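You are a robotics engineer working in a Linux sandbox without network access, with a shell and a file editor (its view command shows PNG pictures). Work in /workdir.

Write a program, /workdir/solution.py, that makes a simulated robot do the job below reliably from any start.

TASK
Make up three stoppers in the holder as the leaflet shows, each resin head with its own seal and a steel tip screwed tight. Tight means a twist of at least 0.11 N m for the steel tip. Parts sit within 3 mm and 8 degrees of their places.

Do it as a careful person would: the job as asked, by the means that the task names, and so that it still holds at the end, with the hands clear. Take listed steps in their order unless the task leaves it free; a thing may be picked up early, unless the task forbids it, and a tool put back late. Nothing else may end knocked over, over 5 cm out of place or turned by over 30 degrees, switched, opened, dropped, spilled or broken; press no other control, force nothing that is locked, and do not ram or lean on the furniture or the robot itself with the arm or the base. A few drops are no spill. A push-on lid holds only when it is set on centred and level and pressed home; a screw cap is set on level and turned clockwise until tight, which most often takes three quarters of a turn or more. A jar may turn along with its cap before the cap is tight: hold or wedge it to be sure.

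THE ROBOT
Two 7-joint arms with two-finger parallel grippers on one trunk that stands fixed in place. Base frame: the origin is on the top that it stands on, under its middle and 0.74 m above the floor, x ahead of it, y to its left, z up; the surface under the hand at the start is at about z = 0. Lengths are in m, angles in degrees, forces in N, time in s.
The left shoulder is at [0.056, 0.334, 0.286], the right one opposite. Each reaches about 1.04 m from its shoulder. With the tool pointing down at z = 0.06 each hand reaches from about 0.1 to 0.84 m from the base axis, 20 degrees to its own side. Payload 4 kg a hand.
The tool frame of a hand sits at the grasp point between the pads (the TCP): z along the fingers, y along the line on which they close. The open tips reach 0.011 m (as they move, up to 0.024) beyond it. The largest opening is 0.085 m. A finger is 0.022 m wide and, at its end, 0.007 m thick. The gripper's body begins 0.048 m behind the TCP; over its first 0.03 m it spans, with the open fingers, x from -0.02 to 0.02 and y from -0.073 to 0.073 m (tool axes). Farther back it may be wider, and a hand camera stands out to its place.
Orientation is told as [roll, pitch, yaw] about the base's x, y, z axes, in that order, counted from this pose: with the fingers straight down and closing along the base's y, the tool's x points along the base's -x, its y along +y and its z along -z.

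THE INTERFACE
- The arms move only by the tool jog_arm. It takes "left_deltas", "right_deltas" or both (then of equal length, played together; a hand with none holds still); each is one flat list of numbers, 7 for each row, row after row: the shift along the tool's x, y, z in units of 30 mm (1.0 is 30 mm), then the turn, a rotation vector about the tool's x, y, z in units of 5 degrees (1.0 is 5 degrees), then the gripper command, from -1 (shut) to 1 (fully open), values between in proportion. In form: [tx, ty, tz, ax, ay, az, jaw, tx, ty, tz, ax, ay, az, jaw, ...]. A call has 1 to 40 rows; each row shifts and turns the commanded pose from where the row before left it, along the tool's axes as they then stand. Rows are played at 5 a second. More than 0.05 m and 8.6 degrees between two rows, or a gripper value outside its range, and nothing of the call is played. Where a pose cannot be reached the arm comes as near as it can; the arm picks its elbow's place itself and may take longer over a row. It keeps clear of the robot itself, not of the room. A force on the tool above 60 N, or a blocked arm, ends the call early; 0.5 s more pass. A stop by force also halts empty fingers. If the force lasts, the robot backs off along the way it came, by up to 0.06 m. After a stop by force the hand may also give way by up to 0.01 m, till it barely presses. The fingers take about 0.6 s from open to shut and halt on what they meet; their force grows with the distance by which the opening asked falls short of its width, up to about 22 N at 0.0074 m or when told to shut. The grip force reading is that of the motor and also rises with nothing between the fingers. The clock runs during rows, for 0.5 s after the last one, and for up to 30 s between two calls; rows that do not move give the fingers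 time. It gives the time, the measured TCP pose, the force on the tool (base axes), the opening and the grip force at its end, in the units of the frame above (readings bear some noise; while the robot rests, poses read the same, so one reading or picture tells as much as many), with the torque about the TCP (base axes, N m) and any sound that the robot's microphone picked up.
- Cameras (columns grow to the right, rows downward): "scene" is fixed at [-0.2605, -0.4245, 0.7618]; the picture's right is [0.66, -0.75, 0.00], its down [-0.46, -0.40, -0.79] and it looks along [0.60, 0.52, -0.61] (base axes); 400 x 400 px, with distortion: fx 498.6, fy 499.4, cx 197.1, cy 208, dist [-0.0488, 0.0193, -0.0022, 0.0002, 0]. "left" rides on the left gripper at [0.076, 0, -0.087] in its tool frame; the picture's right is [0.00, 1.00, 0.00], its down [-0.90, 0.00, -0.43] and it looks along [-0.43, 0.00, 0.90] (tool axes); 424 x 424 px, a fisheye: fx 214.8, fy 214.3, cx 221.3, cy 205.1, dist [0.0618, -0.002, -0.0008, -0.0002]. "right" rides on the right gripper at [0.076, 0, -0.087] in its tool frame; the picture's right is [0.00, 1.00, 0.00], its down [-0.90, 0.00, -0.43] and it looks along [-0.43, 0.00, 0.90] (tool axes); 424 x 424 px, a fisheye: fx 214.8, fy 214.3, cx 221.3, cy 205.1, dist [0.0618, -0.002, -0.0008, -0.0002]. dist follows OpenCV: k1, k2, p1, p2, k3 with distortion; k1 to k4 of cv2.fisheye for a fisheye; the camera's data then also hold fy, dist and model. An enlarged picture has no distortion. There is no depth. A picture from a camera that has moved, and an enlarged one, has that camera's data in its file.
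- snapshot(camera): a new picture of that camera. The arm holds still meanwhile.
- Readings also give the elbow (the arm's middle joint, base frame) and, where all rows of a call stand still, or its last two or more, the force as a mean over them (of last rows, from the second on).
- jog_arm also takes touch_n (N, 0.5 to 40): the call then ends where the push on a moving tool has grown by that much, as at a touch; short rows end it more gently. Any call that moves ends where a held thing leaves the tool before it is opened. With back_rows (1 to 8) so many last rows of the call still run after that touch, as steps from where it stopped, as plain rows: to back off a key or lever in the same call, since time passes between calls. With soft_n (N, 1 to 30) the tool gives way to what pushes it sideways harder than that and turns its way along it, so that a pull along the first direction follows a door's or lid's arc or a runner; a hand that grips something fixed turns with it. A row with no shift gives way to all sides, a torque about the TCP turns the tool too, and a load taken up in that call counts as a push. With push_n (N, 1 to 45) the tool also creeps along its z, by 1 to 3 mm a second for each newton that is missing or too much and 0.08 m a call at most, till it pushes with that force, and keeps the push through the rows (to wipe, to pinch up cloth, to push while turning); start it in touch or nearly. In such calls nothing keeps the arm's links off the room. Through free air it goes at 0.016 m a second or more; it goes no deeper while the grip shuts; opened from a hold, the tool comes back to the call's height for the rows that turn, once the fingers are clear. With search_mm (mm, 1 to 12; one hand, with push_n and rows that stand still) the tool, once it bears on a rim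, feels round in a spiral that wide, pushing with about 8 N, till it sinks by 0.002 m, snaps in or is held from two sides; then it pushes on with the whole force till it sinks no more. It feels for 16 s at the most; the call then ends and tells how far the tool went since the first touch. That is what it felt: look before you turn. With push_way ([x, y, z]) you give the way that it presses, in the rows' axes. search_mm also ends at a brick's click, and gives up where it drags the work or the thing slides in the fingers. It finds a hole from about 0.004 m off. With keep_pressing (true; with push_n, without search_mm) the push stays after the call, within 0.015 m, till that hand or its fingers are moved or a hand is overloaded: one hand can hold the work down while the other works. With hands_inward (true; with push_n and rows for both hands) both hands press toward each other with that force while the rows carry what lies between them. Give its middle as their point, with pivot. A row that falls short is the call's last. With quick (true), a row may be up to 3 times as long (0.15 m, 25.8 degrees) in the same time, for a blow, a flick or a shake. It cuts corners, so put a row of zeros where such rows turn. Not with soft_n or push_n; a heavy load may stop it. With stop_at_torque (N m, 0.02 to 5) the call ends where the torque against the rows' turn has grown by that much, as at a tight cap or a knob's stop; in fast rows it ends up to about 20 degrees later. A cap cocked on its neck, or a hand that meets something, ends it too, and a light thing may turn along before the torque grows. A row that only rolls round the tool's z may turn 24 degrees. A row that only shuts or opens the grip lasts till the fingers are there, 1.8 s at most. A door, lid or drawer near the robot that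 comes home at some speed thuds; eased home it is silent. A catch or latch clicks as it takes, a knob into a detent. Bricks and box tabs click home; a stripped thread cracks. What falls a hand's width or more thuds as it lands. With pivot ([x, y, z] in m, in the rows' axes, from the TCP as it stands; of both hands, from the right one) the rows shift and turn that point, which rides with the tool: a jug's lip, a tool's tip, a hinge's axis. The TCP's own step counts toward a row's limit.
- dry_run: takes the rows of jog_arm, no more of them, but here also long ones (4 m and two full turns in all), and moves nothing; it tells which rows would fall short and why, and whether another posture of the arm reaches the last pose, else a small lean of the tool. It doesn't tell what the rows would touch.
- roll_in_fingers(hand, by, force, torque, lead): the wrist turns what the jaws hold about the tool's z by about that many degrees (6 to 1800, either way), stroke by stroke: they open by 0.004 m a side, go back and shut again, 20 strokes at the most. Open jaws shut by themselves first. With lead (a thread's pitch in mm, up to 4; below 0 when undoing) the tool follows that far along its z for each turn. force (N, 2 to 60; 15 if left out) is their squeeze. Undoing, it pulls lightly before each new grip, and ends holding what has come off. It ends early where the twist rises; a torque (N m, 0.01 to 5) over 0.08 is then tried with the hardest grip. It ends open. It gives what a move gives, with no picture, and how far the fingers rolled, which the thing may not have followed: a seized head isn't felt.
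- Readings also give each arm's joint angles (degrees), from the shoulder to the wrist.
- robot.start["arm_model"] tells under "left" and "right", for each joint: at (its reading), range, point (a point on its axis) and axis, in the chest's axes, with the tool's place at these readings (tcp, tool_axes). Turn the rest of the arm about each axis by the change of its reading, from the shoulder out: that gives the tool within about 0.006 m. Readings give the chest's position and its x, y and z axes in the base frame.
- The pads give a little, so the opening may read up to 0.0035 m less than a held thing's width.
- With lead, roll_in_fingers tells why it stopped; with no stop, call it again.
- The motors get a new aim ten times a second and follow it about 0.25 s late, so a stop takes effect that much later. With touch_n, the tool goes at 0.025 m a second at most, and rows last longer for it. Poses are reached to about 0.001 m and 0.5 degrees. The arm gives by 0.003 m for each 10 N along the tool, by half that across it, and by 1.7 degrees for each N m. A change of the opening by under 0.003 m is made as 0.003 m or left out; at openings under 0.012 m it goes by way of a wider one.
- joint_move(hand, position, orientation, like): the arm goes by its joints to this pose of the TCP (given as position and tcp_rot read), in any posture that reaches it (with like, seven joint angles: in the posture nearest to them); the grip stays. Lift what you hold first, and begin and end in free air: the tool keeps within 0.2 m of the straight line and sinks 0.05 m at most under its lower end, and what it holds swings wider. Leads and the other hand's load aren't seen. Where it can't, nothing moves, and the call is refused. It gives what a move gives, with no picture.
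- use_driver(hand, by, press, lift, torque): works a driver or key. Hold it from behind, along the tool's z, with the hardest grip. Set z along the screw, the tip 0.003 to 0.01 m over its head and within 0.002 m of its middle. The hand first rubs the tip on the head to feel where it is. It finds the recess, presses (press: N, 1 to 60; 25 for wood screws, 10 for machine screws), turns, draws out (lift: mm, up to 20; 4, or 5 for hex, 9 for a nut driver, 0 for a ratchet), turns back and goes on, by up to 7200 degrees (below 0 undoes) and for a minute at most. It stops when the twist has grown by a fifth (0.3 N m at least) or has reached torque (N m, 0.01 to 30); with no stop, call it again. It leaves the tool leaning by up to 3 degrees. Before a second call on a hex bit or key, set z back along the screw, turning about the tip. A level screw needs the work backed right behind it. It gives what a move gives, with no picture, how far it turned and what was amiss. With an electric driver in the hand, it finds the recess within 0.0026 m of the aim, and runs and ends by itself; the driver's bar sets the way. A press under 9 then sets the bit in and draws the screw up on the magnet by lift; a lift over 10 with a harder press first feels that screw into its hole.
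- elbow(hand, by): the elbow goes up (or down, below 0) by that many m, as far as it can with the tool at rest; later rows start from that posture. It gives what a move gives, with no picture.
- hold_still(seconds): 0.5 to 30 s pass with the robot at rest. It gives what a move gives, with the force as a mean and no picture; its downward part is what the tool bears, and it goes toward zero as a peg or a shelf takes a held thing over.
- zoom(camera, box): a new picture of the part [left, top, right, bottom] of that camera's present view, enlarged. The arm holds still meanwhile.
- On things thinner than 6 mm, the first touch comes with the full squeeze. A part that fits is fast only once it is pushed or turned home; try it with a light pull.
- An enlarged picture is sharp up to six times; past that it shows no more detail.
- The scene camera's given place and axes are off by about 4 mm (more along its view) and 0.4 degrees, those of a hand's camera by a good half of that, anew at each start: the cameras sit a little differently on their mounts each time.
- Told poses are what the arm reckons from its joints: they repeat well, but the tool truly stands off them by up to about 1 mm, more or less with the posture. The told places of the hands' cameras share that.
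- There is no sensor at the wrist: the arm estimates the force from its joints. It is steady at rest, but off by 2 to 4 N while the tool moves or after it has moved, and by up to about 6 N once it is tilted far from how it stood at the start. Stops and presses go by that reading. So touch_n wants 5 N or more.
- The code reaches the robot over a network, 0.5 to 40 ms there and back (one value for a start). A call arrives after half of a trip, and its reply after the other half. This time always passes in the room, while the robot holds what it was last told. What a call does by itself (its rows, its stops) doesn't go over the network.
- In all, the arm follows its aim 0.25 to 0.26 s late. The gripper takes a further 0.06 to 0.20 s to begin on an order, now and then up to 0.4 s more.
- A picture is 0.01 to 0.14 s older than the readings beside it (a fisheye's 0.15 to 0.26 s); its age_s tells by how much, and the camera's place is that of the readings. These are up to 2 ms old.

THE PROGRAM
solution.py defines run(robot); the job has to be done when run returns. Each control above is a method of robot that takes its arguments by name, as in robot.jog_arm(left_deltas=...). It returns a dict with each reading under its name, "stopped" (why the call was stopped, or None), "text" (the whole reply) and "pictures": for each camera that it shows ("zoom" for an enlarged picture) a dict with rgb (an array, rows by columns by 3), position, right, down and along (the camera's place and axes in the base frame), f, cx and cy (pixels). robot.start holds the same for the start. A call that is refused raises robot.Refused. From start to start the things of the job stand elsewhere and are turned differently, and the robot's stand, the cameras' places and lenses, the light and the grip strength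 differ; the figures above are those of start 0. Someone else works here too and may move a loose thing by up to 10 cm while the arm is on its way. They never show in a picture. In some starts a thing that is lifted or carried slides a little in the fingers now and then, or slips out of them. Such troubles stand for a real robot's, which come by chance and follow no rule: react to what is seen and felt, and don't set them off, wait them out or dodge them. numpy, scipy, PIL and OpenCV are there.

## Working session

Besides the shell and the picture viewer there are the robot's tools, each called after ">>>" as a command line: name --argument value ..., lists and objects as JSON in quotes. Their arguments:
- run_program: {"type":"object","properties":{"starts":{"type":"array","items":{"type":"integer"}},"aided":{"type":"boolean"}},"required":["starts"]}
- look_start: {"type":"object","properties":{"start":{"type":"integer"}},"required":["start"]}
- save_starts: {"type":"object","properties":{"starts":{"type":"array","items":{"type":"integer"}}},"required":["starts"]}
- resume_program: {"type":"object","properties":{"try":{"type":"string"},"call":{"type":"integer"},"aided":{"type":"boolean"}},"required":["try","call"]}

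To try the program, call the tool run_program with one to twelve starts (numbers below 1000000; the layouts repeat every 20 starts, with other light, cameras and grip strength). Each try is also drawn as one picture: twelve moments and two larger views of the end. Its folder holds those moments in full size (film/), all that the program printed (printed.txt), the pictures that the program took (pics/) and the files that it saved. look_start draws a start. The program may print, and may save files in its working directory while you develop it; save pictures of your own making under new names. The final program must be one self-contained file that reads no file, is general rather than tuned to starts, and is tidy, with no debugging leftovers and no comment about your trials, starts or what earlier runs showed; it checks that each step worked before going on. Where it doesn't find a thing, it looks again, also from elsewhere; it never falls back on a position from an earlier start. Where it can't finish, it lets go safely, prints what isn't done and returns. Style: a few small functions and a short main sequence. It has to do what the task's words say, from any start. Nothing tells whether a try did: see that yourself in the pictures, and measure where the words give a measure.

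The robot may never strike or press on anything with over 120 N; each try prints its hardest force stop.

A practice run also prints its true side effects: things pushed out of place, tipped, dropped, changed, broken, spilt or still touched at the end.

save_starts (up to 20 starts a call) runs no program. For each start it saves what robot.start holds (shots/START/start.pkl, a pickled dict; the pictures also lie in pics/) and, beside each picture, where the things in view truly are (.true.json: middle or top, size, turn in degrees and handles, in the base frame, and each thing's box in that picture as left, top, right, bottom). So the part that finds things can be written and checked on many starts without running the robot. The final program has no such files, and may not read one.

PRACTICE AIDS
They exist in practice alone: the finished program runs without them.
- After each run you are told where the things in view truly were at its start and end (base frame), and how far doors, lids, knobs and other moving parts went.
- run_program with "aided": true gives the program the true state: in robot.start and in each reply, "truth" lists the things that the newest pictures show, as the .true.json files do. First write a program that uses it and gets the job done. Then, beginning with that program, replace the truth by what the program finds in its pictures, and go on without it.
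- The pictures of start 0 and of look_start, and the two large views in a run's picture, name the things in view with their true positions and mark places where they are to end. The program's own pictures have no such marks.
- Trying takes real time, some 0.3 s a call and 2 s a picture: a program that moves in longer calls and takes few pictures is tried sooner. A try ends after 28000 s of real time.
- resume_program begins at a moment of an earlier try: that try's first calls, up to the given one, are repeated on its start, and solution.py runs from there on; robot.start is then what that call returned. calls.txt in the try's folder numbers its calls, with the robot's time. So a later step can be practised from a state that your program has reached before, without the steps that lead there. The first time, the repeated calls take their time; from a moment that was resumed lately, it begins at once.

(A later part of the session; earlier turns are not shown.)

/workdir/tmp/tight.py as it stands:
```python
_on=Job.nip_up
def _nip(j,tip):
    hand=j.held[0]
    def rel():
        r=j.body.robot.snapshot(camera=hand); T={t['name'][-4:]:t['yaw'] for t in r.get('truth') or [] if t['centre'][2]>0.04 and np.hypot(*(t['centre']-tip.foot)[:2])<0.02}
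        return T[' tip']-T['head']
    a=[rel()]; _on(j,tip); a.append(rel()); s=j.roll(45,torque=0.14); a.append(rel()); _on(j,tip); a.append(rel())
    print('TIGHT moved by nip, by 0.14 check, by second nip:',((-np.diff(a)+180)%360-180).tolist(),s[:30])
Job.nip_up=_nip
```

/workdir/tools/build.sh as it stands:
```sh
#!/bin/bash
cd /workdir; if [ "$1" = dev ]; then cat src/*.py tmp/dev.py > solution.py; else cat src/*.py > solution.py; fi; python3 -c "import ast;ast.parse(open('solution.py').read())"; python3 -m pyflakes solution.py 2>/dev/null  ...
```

```bash
cd /workdir; cat src/1_parts.py src/2_arm.py
```

```text
"""Make up three bottle stoppers in their holder: heads, then seals, then steel tips.

The hand cameras find the holder, the leaflet and the parts by their outlines. Every arm
posture and path is checked against a model of the room that is built from those pictures.
A part that can't be taken from straight above, such as a tip on its side, is first stood on
a free spot of the bench. Lengths are in metres, angles in degrees, joints in radians.
"""
from contextlib import suppress
from dataclasses import dataclass, replace
from functools import cached_property, partial

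import cv2
import numpy as np
from scipy.spatial.transform import Rotation

UP = np.array([0.0, 0.0, 1.0])
FINGERS_DOWN = np.diag([-1.0, 1.0, -1.0])
HANDS = ("left", "right")
OTHER = {"left": "right", "right": "left"}
FULL_OPENING = 0.085
FINGER_HALF = 0.011

HOLDER_SIZE = np.array([0.0716, 0.219, 0.026])
HOLDER_TABS = np.array([0.026, 0.266, 0.005])
POCKET_PITCH = 0.072
THREAD_PITCH, THREAD_TURNS = 1.0, 3     # the pitch is in mm
LEAFLET_WIDTH, LEAFLET_DEPTH, LEAFLET_HEIGHT = 0.42, 0.135, 0.265


class Failed(Exception):
    """A step did not work out; it may be tried again after a new look."""


class Unfinished(Exception):
    """The job can't be carried on."""


class OutOfReach(Failed):
    """The arm can't make a move, and has not begun it."""


def turn(axis, degrees):
    return Rotation.from_euler(axis, degrees, degrees=True).as_matrix()


def attitude(yaw, tilt=0.0):
    """Tool axes for a yaw and a tilt about the closing line; below 0 the camera is low."""
    return turn("z", yaw) @ turn("y", tilt) @ FINGERS_DOWN


def finger_reach(opening):
    """How far the finger tips stand beyond the TCP."""
    return 0.0237 - 2.1 * (opening - 0.008) ** 2


def lathe(profile, flats=0):
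    """The corners of a prism or, with no flats, of a round body, from (half width, height) pairs."""
    count = flats or 24
    angles = (np.arange(count) + 0.5) * 2 * np.pi / count
    ring = np.c_[np.cos(angles), np.sin(angles), np.zeros(count)] / (np.cos(np.pi / count) if flats else 1)
    return np.vstack([ring * half + UP * height for half, height in profile])


def ring(radius, height):
    corners = lathe([(radius, height)])
    return np.stack([corners, np.roll(corners, 1, 0)], 1)


def on_face(way, *strokes):
    """Strokes on an end face, each with a third row: it shows where that times the line of sight is over 1."""
    strokes = np.vstack(strokes)
    return np.concatenate([strokes, np.tile(3 * way * UP, (len(strokes), 1, 1))], 1)


def on_side(gain, *strokes):
    """Likewise for strokes on a round side; the more gain, the farther round they show."""
    strokes = np.vstack(strokes)
    outward = strokes.mean(axis=1, keepdims=True) * [1, 1, 0]
    return np.concatenate([strokes, gain * outward / np.linalg.norm(outward, axis=2, keepdims=True)], 1)


@dataclass(frozen=True, eq=False)
class Kind:
    """One sort of part: its shape, its colour and how it sits in a stopper."""
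    name: str
    width: float
    flats: int          # 0 for a round part
    body: np.ndarray    # corners round the z axis, with the base at 0
    marks: tuple        # likewise for a head's top face and its stud
    lines: np.ndarray   # strokes on the surface: bore, ribs and knurl
    tint: tuple         # log of its brightness over the bench's, of red / green and of blue / green
    weights: tuple      # how much each of these three tells
    grip: float         # finger tips over the base, when it is held upright
    margin: float       # likewise when it is taken lying, to be stood up
    entry: float        # height of the base where it meets its pocket or stud
    seat: float         # height of the base where it comes to rest there
    pitches: tuple      # how far its axis may dip when it lies on its side

    @property
    def opening(self):
        return self.width + 0.012


def head(name, width, flats, tint):
    half = width / 2 - 0.0002
    top = (half - 0.0016, 0.026)
    body = lathe([(top[0], 0.0), (half, 0.0016), (half, 0.0244), top], flats)
    marks = lathe([top], flats), lathe([(0.0029, 0.026), (0.0029, 0.0545)])
    return Kind(name, width, flats, body, marks, np.zeros((0, 3, 3)), tint, weights=(0.1, 1, 1),
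                grip=0.015, margin=0.003, entry=0.027, seat=0.015, pitches=(0,))


def seal(name, tint):
    body = lathe([(0.0095, 0.0), (0.0116, 0.0035), (0.0116, 0.0185), (0.0095, 0.022)])
    ends = [on_face(way, ring(0.0095, height), ring(0.0033, height)) for way, height in ((-1, 0.0), (1, 0.022))]
    ribs = on_side(2, *(ring(0.011, height) for height in np.linspace(0.0035, 0.0185, 4)))
    return Kind(name, 0.022, 0, body, (), np.vstack([*ends, ribs]), tint, weights=(0.3, 1, 1),
                grip=0.004, margin=0.001, entry=0.070, seat=0.041, pitches=(0,))


def steel_tip():
    body = lathe([(0.009, 0.0), (0.01, 0.0015), (0.01, 0.012), (0.009, 0.017), (0.0036, 0.029), (0.0012, 0.031)])
    knurl = on_side(1.4, np.stack([lathe([(0.01, 0.002)]), lathe([(0.01, 0.0115)])], 1))
    lines = np.vstack([knurl, on_face(-1, ring(0.0032, 0.0))])
    return Kind("steel tip", 0.02, 0, body, (), lines, (-0.1, 0.12, -0.12), weights=(0.15, 0.55, 0.55),
                grip=0.0025, margin=-0.0028, entry=0.070, seat=0.066, pitches=(13, 8, 22))


HEADS = (head("square head", 0.032, 4, (0.1, 0.58, -1.1)),
         head("six-sided head", 0.036, 6, (0.0, -1.05, 0.02)),
         head("eight-sided head", 0.036, 8, (0.1, 0.52, 0.7)))
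SEALS = (seal("black seal", (-0.55, 0.02, 0.02)),
         seal("white seal", (0.75, 0.01, 0.0)),
         seal("red seal", (-0.1, 1.15, -0.05)))
TIP = steel_tip()
KINDS = (*HEADS, *SEALS, TIP)
STOPPERS = tuple(zip(HEADS, SEALS, [TIP] * 3))


@dataclass(frozen=True, eq=False)
class Part:
    """A part at rest: upright with a flat facing yaw, or on its side pointing to yaw."""
    kind: Kind
    foot: np.ndarray    # the point of the surface under the middle of its base
    yaw: float = 0.0
    pitch: float = None

    @property
    def lying(self):
        return self.pitch is not None

    @cached_property
    def axes(self):
        return turn("z", self.yaw) @ turn("y", 90 + self.pitch if self.lying else 0)

    @cached_property
    def base(self):
        return self.foot - UP * (self.kind.body @ self.axes[2]).min()

    @cached_property
    def middle(self):
        return self.base + self.axes[:, 2] * self.kind.body[:, 2].max() / 2

    @cached_property
    def bounds(self):
        """Upright cylinders round the body and round its stud, as x, y, radius and top."""
        pieces = [self.world(corners) for corners in (self.kind.body, *self.kind.marks[1:])]
        return [[*piece[:, :2].mean(axis=0), np.linalg.norm((piece - piece.mean(axis=0))[:, :2], axis=1).max(),
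                 piece[:, 2].max()] for piece in pieces]

    def world(self, points):
        return points @ self.axes.T + self.base

    def extent(self, direction):
        """From where to where the body reaches in this direction."""
        reach = self.world(self.kind.body) @ direction
        return reach.min(), reach.max()

    def moved(self, shift):
        return replace(self, foot=self.foot + shift)

    def turned(self, degrees, pitch):
        other = replace(self, yaw=self.yaw + degrees, pitch=pitch)
        return other.moved((self.middle - other.middle) * [1, 1, 0])

    def strokes(self, picture):
        lines, sight = self.kind.lines, (picture.eye - self.middle) @ self.axes
        outlines = [picture.outline(self.world(corners)) for corners in (self.kind.body, *self.kind.marks)]
        return np.vstack([*outlines, self.world(lines[lines[:, 2] @ sight > np.linalg.norm(sight), :2])])


@dataclass(frozen=True, eq=False)
class Furniture:
    """A large thing on the bench, with axes of its own."""
    foot: np.ndarray
    yaw: float

    def local(self, points):
        return (points - self.foot) @ turn("z", self.yaw)

    def world(self, points):
        return np.asarray(points) @ turn("z", self.yaw).T + self.foot

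    def moved(self, shift, degrees=0.0):
        return replace(self, foot=self.foot + shift, yaw=self.yaw + degrees)


class Holder(Furniture):
    """The foot is under its middle; the square pocket lies toward its y."""

    def pocket(self, index):
        return self.world([0.0, (1 - index) * POCKET_PITCH, 0.0])

    def strokes(self, picture):
        top = HOLDER_SIZE * [[0.5, 0.5, 1], [0.5, -0.5, 1], [-0.5, -0.5, 1], [-0.5, 0.5, 1]]
        rims = [self.world(lathe([(kind.width / 2 + 0.001, HOLDER_SIZE[2])], kind.flats))
                + self.pocket(index) - self.foot for index, kind in enumerate(HEADS)]
        return np.vstack([picture.outline(corners) for corners in (self.world(top), *rims)])

    def distance(self, points):
        return np.minimum(*(box_distance(self.local(points), -size / 2, size * [0.5, 0.5, 1])
                            for size in (HOLDER_SIZE, HOLDER_TABS)))


class Leaflet(Furniture):
    """The foot is the middle of its front edge; it leans back along its x."""

    def strokes(self, picture):
        side, rise = np.array([0, LEAFLET_WIDTH / 2, 0]), np.array([LEAFLET_DEPTH, 0, LEAFLET_HEIGHT]) / 2
        return self.world([[side + rise, side], [side, -side], [-side, rise - side]])

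    def distance(self, points):
        x, y, z = np.moveaxis(self.local(points), -1, 0)
        front = (LEAFLET_DEPTH * z - LEAFLET_HEIGHT * x) / np.hypot(LEAFLET_HEIGHT, LEAFLET_DEPTH)
        return np.maximum.reduce([front, np.abs(y) - LEAFLET_WIDTH / 2, z - LEAFLET_HEIGHT])


class Arm:
    """Kinematics of one arm, and the balls that stand for it in clearance checks."""
    SWIVELS = np.radians([0, -20, 20, -45, 45, -70, 70])
    LINK_RADII = np.array([0.062, 0.055, 0.05, 0.05, 0.055, 0.062, 0.052, 0.05, 0.05, 0.056])

    def __init__(self, start, name):
        model = start["arm_model"][name]
        chest, origin = np.array(start["chest axes"]), np.array(start["chest position"])
        self.at, self.limits = np.radians(model["at"]), np.radians(model["range"])
        self.points = np.array(model["point"]) @ chest + origin
        self.spins = np.array(model["axis"]) @ chest
        self.spins /= np.linalg.norm(self.spins, axis=1, keepdims=True)
        self.tcp = np.array(model["tcp"]) @ chest + origin
        self.tool = Rotation.from_matrix((np.array(model["tool_axes"]) @ chest).T).as_matrix()
        tcp, tool, points, spins = (x[0] for x in self.forward(np.zeros((1, 7))))
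        self.straight, self.signs, self.shoulder = tool, np.sign(spins.sum(axis=1)), points[1]
        self.upper, self.fore, self.hand = np.diff([*points[[1, 3, 5], 2], tcp[2]])

    def forward(self, q):
        """TCP, tool axes, joint places and joint axes for each row of joint angles."""
        axes, shift = np.tile(np.eye(3), (len(q), 1, 1)), np.zeros((len(q), 3))
        points, spins = [], []
        for point, spin, angle in zip(self.points, self.spins, (q - self.at).T):
            points.append(axes @ point + shift)
            spins.append(axes @ spin)
            axes = axes @ Rotation.from_rotvec(np.outer(angle, spin)).as_matrix()
            shift = points[-1] - axes @ point
        return axes @ self.tcp + shift, axes @ self.tool, np.stack(points, 1), np.stack(spins, 1)

    def follow(self, q, places, axes, steps=6):
        """Joint angles for the poses by least motion from q, and whether they get there."""
        for _ in range(steps):
            tcp, tool, points, spins = self.forward(q)
            twist = Rotation.from_matrix(axes @ tool.transpose(0, 2, 1)).as_rotvec()
            error = np.c_[places - tcp, 0.3 * twist]
            rates = np.concatenate([np.cross(spins, tcp[:, None] - points), 0.3 * spins], 2)
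            gram = rates.transpose(0, 2, 1) @ rates + 1e-4 * np.eye(6)
            q = q + np.clip(rates @ np.linalg.solve(gram, error[..., None]), -0.3, 0.3)[..., 0]
        return q, (np.linalg.norm(error, axis=1) < 5e-4) & (self.slack(q) > 0.015)

    def slack(self, q):
        return np.minimum(q - self.limits[:, 0], self.limits[:, 1] - q).min(axis=1)

    def postures(self, places, axes):
        """Rough joint angles for each pose, elbow swung and wrist flipped, and whose they are."""
        swivels = len(self.SWIVELS)
        which = np.repeat(np.arange(len(places)), swivels)
        swivel = np.tile(self.SWIVELS, len(places))[:, None]
        line = (places - self.hand * axes[:, :, 2] - self.shoulder)[which]
        span = np.linalg.norm(line, axis=1, keepdims=True)
        line /= span
        side = np.cross(UP, line)
        side /= np.linalg.norm(side, axis=1, keepdims=True) + 1e-9
        out = np.cos(swivel) * np.cross(line, side) + np.sin(swivel) * side
        rise, inner = (np.arccos(np.clip((a * a + b * b - c * c) / (2 * a * b), -0.999, 0.999))
                       for a, b, c in ((self.upper, span, self.fore), (self.upper, self.fore, span)))
        along, across = np.cos(rise) * line + np.sin(rise) * out, np.sin(rise) * line - np.cos(rise) * out
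        upper = np.stack([across, np.cross(along, across), along], 2)
        fore = upper @ Rotation.from_rotvec((np.pi - inner) * [0, 1, 0]).as_matrix()
        shoulder = euler_zyz(upper)
        shoulder = np.where(np.abs(shoulder[0][:, 2:]) < 2.0, *shoulder)
        wrists = euler_zyz(fore.transpose(0, 2, 1) @ axes[which] @ self.straight.T)
        q = np.vstack([np.c_[shoulder, np.pi - inner, wrist] for wrist in wrists]) * self.signs
        near = np.tile(span[:, 0] < self.upper + self.fore, 2) & (self.slack(q) > -0.1)
        return q[near], np.tile(which, 2)[near]

    def balls(self, q, opening, load=0.0):
        """Centres and radii: first the links, then the hand from the wrist to the finger tips."""
        tcp, tool, points, _ = self.forward(q)
        links = [points[:, a] + share * (points[:, b] - points[:, a])
                 for a, b, shares in ((1, 3, (0, 0.2, 0.4, 0.6, 0.8)), (3, 5, (0, 0.25, 0.5, 0.75, 1)))
                 for share in shares]
        hand = hand_balls(opening, load)
        centres = tcp[:, None] + hand[:, :3] @ tool.transpose(0, 2, 1)
        return np.concatenate([np.stack(links, 1), centres], 1), np.r_[self.LINK_RADII, hand[:, 3]]


def euler_zyz(axes):
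    """Both sets of angles about z, y and z that give these axes."""
    first = np.c_[np.arctan2(axes[:, 1, 2], axes[:, 0, 2]), np.arccos(np.clip(axes[:, 2, 2], -1, 1)),
                  np.arctan2(axes[:, 2, 1], -axes[:, 2, 0])]
    second = first * [1, -1, 1] - np.sign(first) * [np.pi, 0, np.pi]
    return first, second


def hand_balls(opening, load):
    """The wrist, the cameras, the gripper and its load as x, y, z and radius in the tool frame."""
    pad, tip = opening / 2, finger_reach(opening)
    half = [(0.0055, pad + 0.0045, tip - 0.0055, 0.0055), (-0.0055, pad + 0.0045, tip - 0.0055, 0.0055),
            (0.004, pad + 0.008, tip - 0.017, 0.0095), (-0.004, pad + 0.008, tip - 0.017, 0.0095),
            (0.0, pad + 0.012, tip - 0.036, 0.018), (0.0, pad / 2 + 0.032, -0.038, 0.022),
            (0.0, pad / 3 + 0.036, -0.066, 0.025), (0.06, 0.028, -0.153, 0.024)]
    middle = [(0.0, 0.0, -0.255, 0.05), (0.0, 0.0, -0.205, 0.05), (0.0, 0.0, -0.155, 0.05),
              (0.0, 0.0, -0.108, 0.043), (0.0, 0.0, -0.07, 0.032), (0.078, 0.0, -0.1, 0.026),
              (0.0, 0.0, 0.02 if load else -0.07, load)]
    return np.vstack([middle, half, np.array(half) * [1, -1, 1, 1]])


def box_distance(points, low, high):
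    outside = np.maximum(low - points, points - high)
    return np.linalg.norm(np.maximum(outside, 0), axis=-1) + np.minimum(outside.max(axis=-1), 0)


def rod_distance(points, start, end):
    start, line = np.asarray(start), np.subtract(end, start)
    share = np.clip((points - start) @ line / (line @ line), 0, 1)
    return np.linalg.norm(points - start - share[..., None] * line, axis=-1)


class Room:
    """What is known to stand on the bench."""

    def __init__(self):
        self.holder = self.leaflet = None
        self.loose = []         # parts that are still to be fitted
        self.others = []        # where small things stand that are no parts
        self.fitted = [[], [], []]

    def in_use(self, points):
        """Whether these points are over the part of the bench on which parts may lie."""
        x, y, _ = (points - self.holder.foot).T
        return (points[:, 0] > -0.08) & (x < 0.33) & (-0.5 < y) & (y < 0.44)

    def bench(self, step):
        """Points all over the part of the bench that is in use and not under anything large."""
        points = self.holder.foot + grid(0.5, step)
        clear = np.minimum(self.holder.distance(points), self.leaflet.distance(points)) > 0.005
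        return points[clear & self.in_use(points)]

    def furniture_distance(self, points):
        """To the leaflet and the holder, and to whatever may stand outside the work area."""
        if self.leaflet is None:
            return np.minimum(np.maximum(points[..., 2] - LEAFLET_HEIGHT, 0.3 - points[..., 0]),
                              points[..., 2] - 0.1)
        x, y, z = np.moveaxis(points - self.holder.foot, -1, 0)
        clutter = np.maximum(z - 0.07, 0.45 - np.abs(y))
        behind = np.maximum(z - 0.3, np.minimum(0.3 - x, np.maximum(0.1 - x, 0.52 - np.abs(y))))
        return np.minimum.reduce([self.leaflet.distance(points) - 0.008, self.holder.distance(points),
                                  clutter, behind, 0.42 - x, 0.74 + y])

    def missing(self):
        """The kinds of which too few are known."""
        wanted, known = sum(STOPPERS, ()), [part.kind for part in self.parts()]
        return [kind for kind in KINDS if known.count(kind) < wanted.count(kind)]

    def parts(self):
        return self.loose + sum(self.fitted, [])

    def loose_parts(self, kind):
        return [part for part in self.loose if part.kind is kind]

    def things_distance(self, points, ignore=()):
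        cylinders = [cylinder for part in self.parts() if part not in ignore for cylinder in part.bounds]
        cylinders += [[x, y, 0.02, 0.05] for x, y, _ in self.others]
        distance, low = np.ones(points.shape[:-1]), points[..., 2] < 0.2
        if cylinders:
            x, y, radius, top = np.array(cylinders).T
            near = points[low][:, None]
            beside, above = np.hypot(near[..., 0] - x, near[..., 1] - y) - radius, near[..., 2] - top
            distance[low] = (np.hypot(np.maximum(beside, 0), np.maximum(above, 0))
                             + np.minimum(np.maximum(beside, above), 0)).min(axis=1)
        return distance
```

```bash
cd /workdir; cat src/3_motion.py
```

```text
@dataclass(frozen=True, eq=False)
class Aim:
    """A pose of the tool, the pose from which it is approached, and how little it is liked."""
    place: np.ndarray
    axes: np.ndarray
    approach: np.ndarray
    cost: float = 0.0
    part: Part = None       # the part as it is taken or set down there


@dataclass(frozen=True, eq=False)
class Plan:
    """An aim with the hand for it and the arm's posture at the start of the approach."""
    hand: str
    aim: Aim
    posture: np.ndarray
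    cost: float


class Body:
    """The robot's two arms, moved so that they keep clear of the room and of each other."""
    PARKED = np.radians([-120, -5, 0, 120, 0, 60, 90])

    def __init__(self, robot, room):
        self.robot, self.room, self.state = robot, room, dict(robot.start)
        self.arms = {hand: Arm(robot.start, hand) for hand in HANDS}
        self.opening = {hand: FULL_OPENING for hand in HANDS}
        self.load = {hand: 0.0 for hand in HANDS}       # the width of what a hand holds
        self.hover = None       # the hand that is down at work, and the place that it came from
        self.refused = {hand: [] for hand in HANDS}     # postures that turned out to be of no use
        self.dice = np.random.default_rng(0)

    def call(self, control, **arguments):
        try:
            reply = getattr(self.robot, control)(**arguments)
        except self.robot.Refused as refusal:
            raise OutOfReach(f"{control} was refused: {refusal}") from refusal
        self.state.update(reply)
        for hand, load in self.load.items():
            if self.width(hand) < load - 0.004:
                self.load[hand] = self.width(hand) * (self.width(hand) > 0.004)
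                raise Failed("the part slipped in the fingers")
        return reply

    def pose(self, hand):
        return np.array(self.state[f"{hand}_position"]), turn("xyz", self.state[f"{hand}_tcp_rot"]) @ FINGERS_DOWN

    def joints(self, hand):
        return np.radians(self.state[f"{hand}_joint angles"])

    def width(self, hand):
        return self.state[f"{hand}_gripper_width"]

    def trunk_distance(self, points):
        """To the trunk, the space behind it and the arms' feet."""
        x, y, z = np.moveaxis(points, -1, 0)
        gaps = [box_distance(points, np.array([-0.1, -0.028, 0.085]), np.array([0.073, 0.028, 0.11])),
                rod_distance(points, (0, 0, -0.05), (0, 0, 0.045)) - 0.047,
                np.hypot(np.maximum(x + 0.26 * np.maximum(z - 0.1, 0), 0), y) - 0.02]
        gaps += [rod_distance(points, arm.shoulder * [1, 1, 0], arm.shoulder) - 0.058 for arm in self.arms.values()]
        return np.minimum.reduce(gaps)

    def arm_distance(self, points, hand, parked=False):
        """To an arm as it now stands, or as it does when parked."""
        centres, radii = self.arms[hand].balls((self.PARKED if parked else self.joints(hand))[None], self.width(hand))
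        return np.minimum.reduce([np.linalg.norm(points - centre, axis=-1) - radius
                                  for centre, radius in zip(centres[0], radii) if radius > 0.02])

    def clearance(self, hand, q, opening, load=0.0, ignore=(), parked=False, floor=0.0):
        """For each posture the least gap, to the room and (less a margin) to the robot."""
        centres, radii = self.arms[hand].balls(q, opening, load)
        room = np.minimum(self.room.furniture_distance(centres), self.room.things_distance(centres, ignore))
        bench = centres[..., 2] - radii - floor + np.where(radii < 0.02, 0.01, -0.005)
        robot = np.minimum(self.trunk_distance(centres[:, 3:]) - 0.008,
                           self.arm_distance(centres[:, 3:], OTHER[hand], parked) - 0.03)
        own = np.linalg.norm(centres[:, :5, None] - centres[:, None, 10:], axis=-1) - radii[:5, None] - radii[10:]
        return np.minimum.reduce([gap.reshape(len(q), -1).min(axis=1)
                                  for gap in (room - radii, bench, robot - radii[3:], own - 0.008)])

    def plans(self, aims, opening, hands=HANDS, ignore=()):
        """The aims that can be reached and approached with room to spare, the best first."""
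        found = []
        places, axes, approaches = (np.array([getattr(aim, name) for aim in aims])
                                    for name in ("place", "axes", "approach"))
        for hand in hands if aims else ():
            arm = self.arms[hand]
            q, which = arm.postures(places, axes)
            gap, slack = np.ones(len(q)), np.ones(len(q))
            for share in (0.0, 0.3, 0.65, 1.0) if approaches.any() else (0.0,):
                if len(q):
                    q, reached = arm.follow(q, (places + share * approaches)[which], axes[which])
                    gap = np.minimum(gap, self.clearance(hand, q, opening, ignore=ignore, parked=True))
                    slack = np.minimum(slack, arm.slack(q))
                    q, which, gap, slack = (x[reached & (gap > 0)] for x in (q, which, gap, slack))
            costs = (0.25 * np.abs(q - self.joints(hand)).max(axis=1) + 0.4 * np.abs(q[:, 2])
                     + 0.3 * (np.abs(q[:, 4]) > 1.8) + 6 * np.maximum(0.25 - slack, 0)
                     + 2 * np.maximum(0.8 - q[:, 3], 0) + 150 * np.maximum(0.01 - gap, 0))
            for posture in self.refused[hand]:
                costs[np.abs(q - posture).max(axis=1) < 0.25] = np.inf
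            for index in np.unique(which[costs < np.inf]):
                best = np.argmin(np.where(which == index, costs, np.inf))
                found.append(Plan(hand, aims[index], q[best], costs[best] + aims[index].cost))
        return sorted(found, key=lambda plan: plan.cost)

    def route(self, hand, goal):
        """Postures that lead to the goal on clear straight lines in joint space."""
        ends, limits = np.array([self.joints(hand), goal]), self.arms[hand].limits + [0.05, -0.05]
        bulk = {"load": 0.028} if self.load[hand] else {"floor": 0.045}
        gaps = partial(self.clearance, hand, opening=max(self.width(hand), 0.02), **bulk)
        end_gaps = gaps(ends)

        def advance(start, end):
            q = subdivide(start, end, 0.05)
            needed = (end_gaps - 0.003 + 0.05 * np.abs(q[:, None] - ends).max(axis=2)).min(axis=1)
            return q[np.logical_and.accumulate(gaps(q) > np.minimum(needed, 0.025))]

        targets = (ends[0] + self.dice.random((300, 1)) * (goal - ends[0])
                   + np.linspace(0.2, 1.2, 300)[:, None] * self.dice.normal(size=(300, 7)))
        way = find_way(*ends, [goal, *np.clip(targets, *limits.T)], advance)
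        if way is None:
            raise OutOfReach(f"there is no clear way for the {hand} arm")
        return shorten(shorten(way, advance)[::-1], advance)[::-1]

    def travel(self, hand, goal):
        way = self.route(hand, goal)
        for q in np.vstack([subdivide(a, b, 0.9) for a, b in zip(way, way[1:])]):
            tcp, tool, _, _ = self.arms[hand].forward(q[None])
            angles = Rotation.from_matrix(tool[0] @ FINGERS_DOWN).as_euler("xyz", degrees=True)
            reply = self.call("joint_move", hand=hand, position=tcp[0].tolist(),
                              orientation=angles.tolist(), like=np.degrees(q).tolist())
            if reply["stopped"]:
                raise Failed(f"the {hand} arm was stopped on its way: {reply['stopped']}")

    def park(self, hand):
        if np.abs(self.joints(hand) - self.PARKED).max() > 0.5:
            self.travel(hand, self.PARKED)

    def go_to(self, plans):
        """Go to the start of the first plan whose approach the robot also finds to be in reach."""
        for plan in plans[:6]:
            with suppress(OutOfReach):
                self.park(OTHER[plan.hand])
                self.travel(plan.hand, plan.posture)
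                rows = self.rows(plan.hand, plan.aim.place, plan.aim.axes, 0.02)
                if not plan.aim.approach.any() or "fall short" not in self.robot.dry_run(**rows)["text"]:
                    return plan
            self.refused[plan.hand].append(plan.posture)
        raise OutOfReach("no posture reaches the place")

    def rows(self, hand, place, axes, step):
        """Arguments for jog_arm that lead straight to a pose."""
        tcp, tool = self.pose(hand)
        twist = Rotation.from_matrix(tool.T @ axes).as_rotvec(degrees=True)
        count = int(np.clip(np.ceil(max(np.linalg.norm(place - tcp) / step, np.linalg.norm(twist) / 6)), 1, 40))
        rows = []
        for _ in range(count):
            rows += [*(place - tcp) @ tool / count / 0.03, *twist / count / 5, self.jaw(hand)]
            tool = tool @ Rotation.from_rotvec(twist / count, degrees=True).as_matrix()
        return {f"{hand}_deltas": [float(x) for x in rows]}

    def jaw(self, hand):
        return 2 * self.opening[hand] / FULL_OPENING - 1

    def jog(self, hand, place, axes=None, step=0.015, **options):
        axes = self.pose(hand)[1] if axes is None else axes
        return self.call("jog_arm", **self.rows(hand, place, axes, step), **options)

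    def stay(self, hand, count=1, **options):
        return self.call("jog_arm", **{f"{hand}_deltas": [0, 0, 0, 0, 0, 0, self.jaw(hand)] * count}, **options)

    def set_jaws(self, hand, opening):
        self.opening[hand], self.load[hand] = opening, 0.0
        self.stay(hand)

    def feel_down(self, hand, place, axes, force=7):
        """Move slowly to the pose till the tool bears on something; tells how far short it ends."""
        self.hover = self.hover or (hand, self.pose(hand)[0])
        for _ in range(4):
            before = self.pose(hand)[0][2]
            stopped = self.jog(hand, place, axes, 0.003, touch_n=force)["stopped"]
            short = self.pose(hand)[0][2] - place[2]
            if not stopped or short < 0.004 or before - place[2] - short < 0.001:
                break
        return short

    def back_out(self):
        """Take the hand that is down at work up again, the way that it came, with nothing in it but its load."""
        if self.hover:
            hand, place = self.hover
            if not (self.load[hand] or self.opening[hand]):
                self.set_jaws(hand, self.width(hand) + 0.008)
            if self.jog(hand, place, step=0.008)["stopped"]:
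                self.call("elbow", hand=hand, by=0.05)
                self.jog(hand, place, step=0.008)
            self.hover = None


def subdivide(start, end, step):
    count = max(1, int(np.ceil(np.abs(end - start).max() / step)))
    return np.linspace(start, end, count + 1)[1:]


def find_way(start, goal, targets, advance):
    """Grow a tree of clear ways from either end, toward the targets in turn, till the two meet."""
    def grow(tree, target):
        way = min(tree, key=lambda way: np.linalg.norm(way[-1] - target))
        branches = [way + [q] for q in advance(way[-1], target)[::-5]]
        tree += branches
        return branches[0] if branches else way

    trees = [[start]], [[goal]]
    for count, target in enumerate(targets):
        first = grow(trees[count % 2], target)
        second = grow(trees[1 - count % 2], first[-1])
        if np.allclose(first[-1], second[-1]):
            return (first + second[-2::-1])[::-1 if count % 2 else 1]
    return None


def shorten(way, advance):
    """The way with its corners cut wherever the straight line is clear."""
    if len(way) <= 2:
        return way
    later = [(index, q) for index in range(1, len(way)) for q in subdivide(way[index - 1], way[index], 0.3)]
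    for index, q in later[::-1]:
        if index == 1 or len(advance(way[0], q)) == len(subdivide(way[0], q, 0.05)):
            rest = way[index:] if np.allclose(q, way[index]) else [q, *way[index:]]
            return [way[0], *shorten(rest, advance)]
```

```bash
cd /workdir; cat src/4_vision.py src/5_eyes.py
```

```text
class Picture:
    """An enlarged picture with its camera; pixels are complex numbers, column + 1j * row."""

    def __init__(self, data, offset):
        self.axes = np.array([data["right"], data["down"], data["along"]])
        self.eye = data["position"] + offset @ self.axes
        self.f, self.centre = data["f"], complex(data["cx"], data["cy"])
        red, green, blue = cv2.split(np.log(np.float32(data["rgb"]) + 8))
        self.colour = cv2.merge([(red + green + blue) / 3, red - green, blue - green])
        self.fields = {}

    def pixel(self, points, shifts=None):
        """Where the points show; with shifts, one row of pixels for each shift."""
        seen = (points - self.eye) @ self.axes.T
        across, depth = seen[..., 0] + 1j * seen[..., 1], seen[..., 2]
        if shifts is not None:
            x, y, z = (shifts @ self.axes.T).T[..., None]
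            across, depth = across + (x + 1j * y), depth + z
        return self.centre + across * (self.f / np.maximum(depth, 1e-3))

    def point(self, pixel, height):
        """Where the pixel's line of sight is at this height."""
        slope = (pixel - self.centre) / self.f
        ray = np.array([slope.real, slope.imag, 1.0]) @ self.axes
        return self.eye + ray * (height - self.eye[2]) / ray[2]

    def scale(self, point):
        """Pixels to the metre at this point."""
        return self.f / ((point - self.eye) @ self.axes[2])

    def shows(self, points, border=0):
        pixels, (rows, columns) = self.pixel(points), self.colour.shape[:2]
        return np.minimum.reduce([pixels.real, pixels.imag, columns - pixels.real, rows - pixels.imag]) > border

    def outline(self, corners):
        """The strokes, as pairs of corners, that bound a convex body in this picture."""
        pixels = self.pixel(corners)
        ends = corners[cv2.convexHull(np.float32(np.c_[pixels.real, pixels.imag]), returnPoints=False).ravel()]
        return np.stack([ends, np.roll(ends, -1, axis=0)], 1)

    def edges(self, blur):
        """Twice the direction of the edge at each pixel, with a size near 1 on a clear edge."""
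        if blur not in self.fields:
            smooth = cv2.GaussianBlur(self.colour, (0, 0), blur)
            along = cv2.Sobel(smooth, -1, 0, 1) - 1j * cv2.Sobel(smooth, -1, 1, 0)
            along /= np.median(np.abs(along), axis=(0, 1)) + 1e-4
            energy = (np.abs(along) ** 2).sum(axis=2)
            crest = cv2.dilate(energy, np.ones((2 * blur + 1,) * 2))
            self.fields[blur] = np.pad(((along ** 2).sum(axis=2) / (crest + 12))[1:-1, 1:-1], 1)
        return self.fields[blur]


def sample(image, pixels):
    """The image at the nearest pixels; outside it, at its border."""
    rows, columns = (np.clip(x + 0.5, 0, size - 1).astype(int)
                     for x, size in zip((pixels.imag, pixels.real), image.shape))
    return image[rows, columns]


def spread(picture, strokes, count):
    """Points on the strokes, evenly spaced in the picture, and the strokes' directions there."""
    lines = np.diff(picture.pixel(strokes))[:, 0]
    ends = np.cumsum(np.abs(lines))
    way = (np.arange(count) + 0.5) * ends[-1] / count
    which = np.searchsorted(ends, way)
    (first, last), lengths = strokes[which].transpose(1, 0, 2), np.abs(lines[which])
    return last + (first - last) * ((ends[which] - way) / lengths)[:, None], lines[which] / lengths


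def grid(reach, step):
    """Level shifts on a square grid."""
    line = np.arange(-round(reach / step), round(reach / step) + 1) * step
    return np.stack(np.meshgrid(line, line, 0.0), -1).reshape(-1, 3)


def match(picture, shapes, reach, step):
    """The shape whose outline, shifted within reach, lies best on edges; and how well, up to 1."""
    edges = picture.edges(max(1, round(max(0.7 * step, 0.00035) * picture.scale(shapes[0].foot))))
    shifts, found = grid(reach, step), []
    for shape in shapes:
        points, directions = spread(picture, shape.strokes(picture), 120)
        scores = (sample(edges, picture.pixel(points, shifts)) @ directions.conj() ** 2).real / len(points)
        found.append((shape.moved(shifts[scores.argmax()]), scores.max()))
    return max(found, key=lambda pair: pair[1])


def poses(kind, middle):
    """Groups of ways in which a part may rest with its middle over this point of a surface."""
    upright = [Part(kind, middle, yaw) for yaw in (np.arange(0, 360 / kind.flats, 8) if kind.flats else [0])]
    lying = [upright[0].turned(yaw, kind.pitches[0]) for yaw in range(0, 360, 12)]
    return [upright, *(np.array_split(lying, 5) if kind is TIP else [lying])]


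def refine(picture, part):
    for span, reach, step in ((8, 0.002, 0.0005), (3, 0.001, 0.00033)):
        turns = np.linspace(-span, span, 7) if part.lying or part.kind.flats else [0]
        pitches = part.kind.pitches if part.lying else [None]
        part, score = match(picture, [part.turned(t, pitch) for t in turns for pitch in pitches], reach, step)
    return part, score


def colours(picture, part, centre, *sizes):
    """For each list of sizes, samples of the colour on the part's outline, scaled about a point."""
    rim = picture.pixel(spread(picture, picture.outline(part.world(part.kind.body)), 40)[0])
    centre = picture.pixel(centre)
    return [sample(picture.colour, (centre + np.outer(scales, rim - centre)).ravel()) for scales in sizes]


def tint_error(picture, part):
    """How unlike its kind the part looks; glare is left out by judging its most colourful quarter."""
    inside, around = colours(picture, part, part.middle, np.linspace(0.5, 0.95, 6), (1.5, 1.8, 2.1))
    strength = np.linalg.norm(inside[:, 1:], axis=1)
    tint = np.r_[np.median(inside[:, 0]) - np.median(around[:, 0]),
                 np.median(inside[strength >= np.quantile(strength, 0.75), 1:], axis=0)]
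    return min(np.linalg.norm((tint - np.multiply(part.kind.tint, [1, vivid, vivid])) * part.kind.weights)
               for vivid in (1.0, 1.2, 1.4))


def sheen(picture, tip):
    """Steel mirrors the bench but for a bluish sheen: all over a lying tip, at the nose of an upright one."""
    centre = tip.middle if tip.lying else tip.world(0.027 * UP)
    inner, outer, around = (np.mean(colour[:, 2] - colour[:, 1]) for colour in
                            colours(picture, tip, centre, (0.1, 0.2, 0.3, 0.4), (0.7, 0.8, 0.9), (1.5, 1.8, 2.1)))
    if tip.lying:
        return np.clip(inner - around - 0.08, -0.3, 0.03)
    return np.clip(inner - around - 0.1 - 2 * max(outer - around, 0), -0.3, 0.1)


def overflow(picture, part):
    """The share of the outline beyond which the part's colour goes on."""
    inside, beyond, around = colours(picture, part, part.middle, (0.6, 0.8), (1.25,), (1.8, 2.1))
    own, other = (np.linalg.norm((beyond - np.median(colour, axis=0)) * [0.3, 1, 1], axis=1)
                  for colour in (inside, around))
    return np.mean(own < 0.6 * other)


def likeness(picture, part, score):
    """The score of a part's outline, weighed with its colours; a lying seal's ribs break its outline up."""
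    score += 0.1 * (part.lying and part.kind in SEALS) - max(tint_error(picture, part) - 0.2, 0)
    return score + (sheen(picture, part) if part.kind is TIP else -0.6 * overflow(picture, part))


def candidates(picture, point, kinds):
    """Parts of these kinds that might rest near this point of a surface, each with its likeness."""
    found = [refine(picture, match(picture, group, 0.014, 0.001)[0]) for kind in kinds for group in poses(kind, point)]
    return [(part, likeness(picture, part, score)) for part, score in found]


def likeliest(found, least):
    return max([(None, least), *found], key=lambda pair: pair[1])[0]


def identify(picture, point, kinds, least, unlikely=()):
    found = candidates(picture, point, kinds)
    return likeliest([(part, score - 0.08 * (part.kind in unlikely)) for part, score in found], least)


def spots(picture, cells, in_view):
    """Those cells of a square grid at which something small differs from the bench round it."""
    side, scale = round(len(cells) ** 0.5), picture.scale(cells.mean(axis=0))
    coded = np.uint8(np.clip((picture.colour - [4, 0, 0]) * [60, 250, 250] + 128, 0, 255))
    bench = cv2.medianBlur(coded, 2 * round(0.03 * scale) + 1)
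    contrast = cv2.GaussianBlur(np.float32(coded) - bench, (0, 0), 0.0015 * scale) / [60, 25, 25]
    contrast = np.minimum(np.linalg.norm(sample(contrast, picture.pixel(cells)), axis=1), 2) * in_view
    contrast = cv2.GaussianBlur(contrast.reshape(side, side), (0, 0), 2.0)
    peaks = (contrast == cv2.dilate(contrast, np.ones((7, 7)))) & (contrast > 0.5)
    return cells[peaks.ravel()][np.argsort(-contrast[peaks])]


def locate_furniture(picture):
    """The holder and the leaflet in a view of the whole bench, or None."""
    guesses = [Holder(np.array([0.3, y, 0.0]), yaw) for y in (-0.3, 0.0, 0.3) for yaw in range(-88, 90, 4)]
    holder, _ = match(picture, guesses, 0.15, 0.005)
    holder, holder_score = match(picture, [holder.moved(0, t) for t in range(-3, 4)], 0.008, 0.002)
    guesses = [Leaflet(holder.foot + [0.22, 0, 0], yaw) for yaw in range(-30, 31, 2)]
    leaflet, _ = match(picture, guesses, 0.2, 0.005)
    leaflet, leaflet_score = match(picture, [leaflet.moved(0, t / 2) for t in range(-4, 5)], 0.01, 0.002)
    return (holder, leaflet) if holder_score > 0.42 and leaflet_score > 0.5 else None


def measure_holder(picture, holder):
    """Where the holder seems to be, in depth too, and how well it matches there."""
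    sight = (holder.foot - picture.eye) / np.linalg.norm(holder.foot - picture.eye)
    for turns, depth, reach, step in (([-1.5, 0, 1.5, 178.5, 180, 181.5], 0.012, 0.015, 0.001),
                                      (np.linspace(-0.8, 0.8, 5), 0.005, 0.0015, 0.0005),
                                      (np.linspace(-0.2, 0.2, 5), 0.0015, 0.0005, 0.00025)):
        guesses = [holder.moved(d * sight, t) for t in turns for d in np.linspace(-depth, depth, 7)]
        holder, score = match(picture, guesses, reach, step)
    return holder, score


class Eyes:
    """The hand cameras: brings one over a place and takes enlarged pictures."""
    SIGHT = turn("y", -10) @ UP     # a line of sight in the tool frame that passes the fingers

    def __init__(self, body):
        self.body, self.room = body, body.room
        self.lens, self.mount, self.offset = {}, {}, {hand: np.zeros(3) for hand in HANDS}
        self.tried = []     # where on the holder a fallen part has been thought to be
        for hand in HANDS:
            lens, (tcp, tool) = body.robot.start["pictures"][hand], body.pose(hand)
            self.lens[hand] = lens
            self.mount[hand] = ((lens["position"] - tcp) @ tool,
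                                np.array([lens["right"], lens["down"], lens["along"]]) @ tool)

    def viewpoints(self, point, distance, yaws=range(0, 360, 30), hands=HANDS):
        """Plans for a free view of the point, the steepest first."""
        aims = []
        for yaw in yaws:
            for tilt in (10, -2, 22, -15, 35, -30):
                axes = attitude(yaw, tilt)
                sight = axes @ self.SIGHT
                line = point - np.outer(np.arange(0.05, distance, 0.02), sight)
                if self.body.trunk_distance(line).min() > 0.012:
                    place = point - distance * sight - axes @ self.mount[hands[0]][0]
                    aims.append(Aim(place, axes, np.zeros(3), abs(tilt - 10) / 20))
        return self.body.plans(aims, FULL_OPENING, hands)

    def zoom(self, hand, point, radius):
        """An enlarged picture of what lies within the radius round the point."""
        (tcp, tool), (eye, axes), lens = self.body.pose(hand), self.mount[hand], self.lens[hand]
        ray = axes @ ((point - tcp) @ tool - eye)
        angle = np.arctan2(np.hypot(*ray[:2]), ray[2])
        reach = lens["f"] * angle * (1 + lens["dist"][0] * angle ** 2)
        middle = np.array([lens["cx"], lens["cy"]]) + reach * ray[:2] / (np.hypot(*ray[:2]) + 1e-9)
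        half = max(lens["f"] * np.arctan(radius / np.linalg.norm(ray)), 16)
        middle = np.clip(middle, half, len(lens["rgb"]) - half)
        box = np.r_[middle - half, middle + half].round().astype(int).tolist()
        return Picture(self.body.call("zoom", camera=hand, box=box)["pictures"]["zoom"], self.offset[hand])

    def settle(self):
        self.body.call("hold_still", seconds=0.5)

    def look_at(self, point, distance, radius, **choices):
        hand = self.body.go_to(self.viewpoints(point, distance, **choices)).hand
        self.settle()
        return hand, self.zoom(hand, point, radius)

    def survey(self):
        """Find the holder and the leaflet from high above, if need be from several sides."""
        for point, yaw in (((0.33, -0.1, 0), 0), ((0.3, -0.2, 0), 30), ((0.3, 0.1, 0), -30), ((0.3, -0.1, 0), 60)):
            with suppress(Failed):
                found = locate_furniture(self.look_at(np.array(point), 0.55, 0.45, yaws=(yaw,))[1])
                if found:
                    self.room.holder, self.room.leaflet = found
                    return
        raise Failed("the holder and the leaflet were not found")

    def calibrate(self):
        """Views of the holder from round about tell its place and how each camera truly sits."""
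        rows, feet, yaws = [0.1 * np.eye(8)[2:]], [np.zeros(6)], []
        for index, hand in enumerate(HANDS):
            for yaw in (0, 120, 240):
                with suppress(Failed):
                    _, picture = self.look_at(self.room.holder.foot + UP * HOLDER_SIZE[2], 0.28, 0.135,
                                              yaws=(yaw - 30, yaw, yaw + 30), hands=(hand,))
                    holder, score = measure_holder(picture, self.room.holder)
                    if score > 0.55:
                        rows.append(np.c_[np.eye(3, 2), np.kron(np.eye(2)[index], -picture.axes.T)])
                        feet.append(holder.foot)
                        yaws.append(holder.yaw)
        if len(yaws) < 2:
            raise Failed("the holder could not be measured")
        solved = np.linalg.lstsq(np.vstack(rows), np.concatenate(feet), rcond=None)[0]
        self.room.holder = Holder(np.r_[solved[:2], 0.0], np.median(yaws))
        self.offset = dict(zip(HANDS, solved[2:].reshape(2, 3)))

    def gaps(self, picture, points):
        """How closely the lines of sight to these points pass the furniture and the robot."""
        heights = np.r_[0.002, 0.012, 0.02, 0.027, np.arange(0.04, 0.55 * picture.eye[2], 0.022)]
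        shares = (heights - points[:, 2:]) / (picture.eye[2] - points[:, 2:])
        lines = points[:, None] + shares[..., None] * (picture.eye - points)[:, None]
        gaps = [self.room.holder.distance(lines), self.room.leaflet.distance(lines) - 0.004,
                self.body.trunk_distance(lines), *(self.body.arm_distance(lines, hand) for hand in HANDS)]
        return np.where(picture.shows(points), np.min(gaps, axis=(0, 2)), -1)

    def scan(self, point, distance, least):
        """Bring up to date what is known to lie round a point of the bench."""
        room, raised = self.room, 0.012 * UP
        hand, picture = self.look_at(point, distance, 0.375 * distance)
        cells = point + raised + grid(0.55 * distance, 0.004)
        places = spots(picture, cells, self.gaps(picture, cells) > 0.003) - raised

        def gone(place):
            return (self.in_view(picture, place[None])[0]
                    and not np.any(np.linalg.norm((places - place)[:, :2], axis=1) < 0.02))

        room.loose = [part for part in room.loose if not gone(part.middle)]
        room.others = [place for place in room.others if not gone(place + raised)]
        for place in places[picture.shows(places + raised, 12) & room.in_use(places)]:
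            if room.things_distance(place[None])[0] > 0.004:
                part = identify(self.zoom(hand, place + raised, 0.045), place, KINDS, least,
                                unlikely=set(KINDS) - set(room.missing()))
                if part and room.things_distance(part.middle[None])[0] > 0:
                    room.loose.append(part)
                elif not part and self.gaps(picture, place[None] + raised)[0] > 0.02:
                    room.others.append(place)
        return picture

    def in_view(self, picture, points):
        return picture.shows(points, 24) & (self.gaps(picture, points) > 0.008)

    def search(self, near, distance=0.48, least=0.4):
        """Scan ever farther from a point, till no part is missing or the whole bench has been seen."""
        cells = self.room.bench(0.025) + 0.012 * UP
        cells = cells[self.body.trunk_distance(cells) > 0.012]
        for _ in range(30):
            if not (self.room.missing() and len(cells)):
                break
            worth = np.exp(-np.linalg.norm((cells - near)[:, :2], axis=1) / 0.12)
            apart = np.linalg.norm(cells[:, None] - cells, axis=2)
            best = np.argmax((apart < 0.33 * distance) @ worth)
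            seen = apart[best] < 0.04
            with suppress(Failed):
                seen |= self.in_view(self.scan(cells[best] * [1, 1, 0], distance, least), cells)
            cells = cells[~seen]

    def search_holder(self, kind, least):
        """A part that has fallen onto the holder or onto a stopper, as nearly as its pose can be told."""
        room, found = self.room, []
        for index, fitted in enumerate(room.fitted):
            pocket = room.holder.pocket(index)
            top = pocket + HOLDER_SIZE[2] * UP
            on_stud = [pocket + later.seat * UP for later in STOPPERS[index][len(fitted):] if fitted]
            with suppress(Failed):
                _, picture = self.look_at(top, 0.24, 0.065)
                found += [(part, score - 0.1 * sum(np.linalg.norm(part.middle - tried) < 0.006 for tried in self.tried))
                          for point in (*top + grid(0.025, 0.025), *on_stud)
                          for part, score in candidates(picture, point, [kind])
                          if point[2] > top[2] or room.things_distance(part.middle[None])[0] > 0.002]
        part = likeliest(found, least)
        self.tried += [part.middle] if part else []
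        return part

    def confirm(self, hand, part):
        """Whether the part shows at its place, from where the hand is or else from straight above."""
        def shown(picture):
            seen, score = refine(picture, part)
            return score > 0.35 and tint_error(picture, seen) < 0.5

        return shown(self.zoom(hand, part.middle, 0.045)) or shown(self.look_at(part.middle, 0.2, 0.045)[1])
```

```bash
cd /workdir; sed -i 's/j.body.robot.snapshot/j.body.robot.r.snapshot/' tmp/tight.py; tools/build.sh dev; cat tmp/tight.py >> solution.py; tail -12 solution.py; ls runs | tail -5; cat tools/sum.sh
```

```text
def run(robot):
    try: _run(_Proxy(robot))
    finally: json.dump(_records, open('records.json', 'w')); _say('cpu', time.process_time())
_on=Job.nip_up
def _nip(j,tip):
    hand=j.held[0]
    def rel():
        r=j.body.robot.r.snapshot(camera=hand); T={t['name'][-4:]:t['yaw'] for t in r.get('truth') or [] if t['centre'][2]>0.04 and np.hypot(*(t['centre']-tip.foot)[:2])<0.02}
        return T[' tip']-T['head']
    a=[rel()]; _on(j,tip); a.append(rel()); s=j.roll(45,torque=0.14); a.append(rel()); _on(j,tip); a.append(rel())
    print('TIGHT moved by nip, by 0.14 check, by second nip:',((-np.diff(a)+180)%360-180).tolist(),s[:30])
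Job.nip_up=_nip
032_start30
033_start43
033_start46
033_start55
033_start56
#!/bin/bash
# short summary of dev runs
for r in "$@"; do echo "== $r: calls $(tail -1 $r/log.txt)"; grep -e PRINT -e REFUSED -e Traceback -e dry_run $r/log.txt | cut -c1-${W:-170}; done
```

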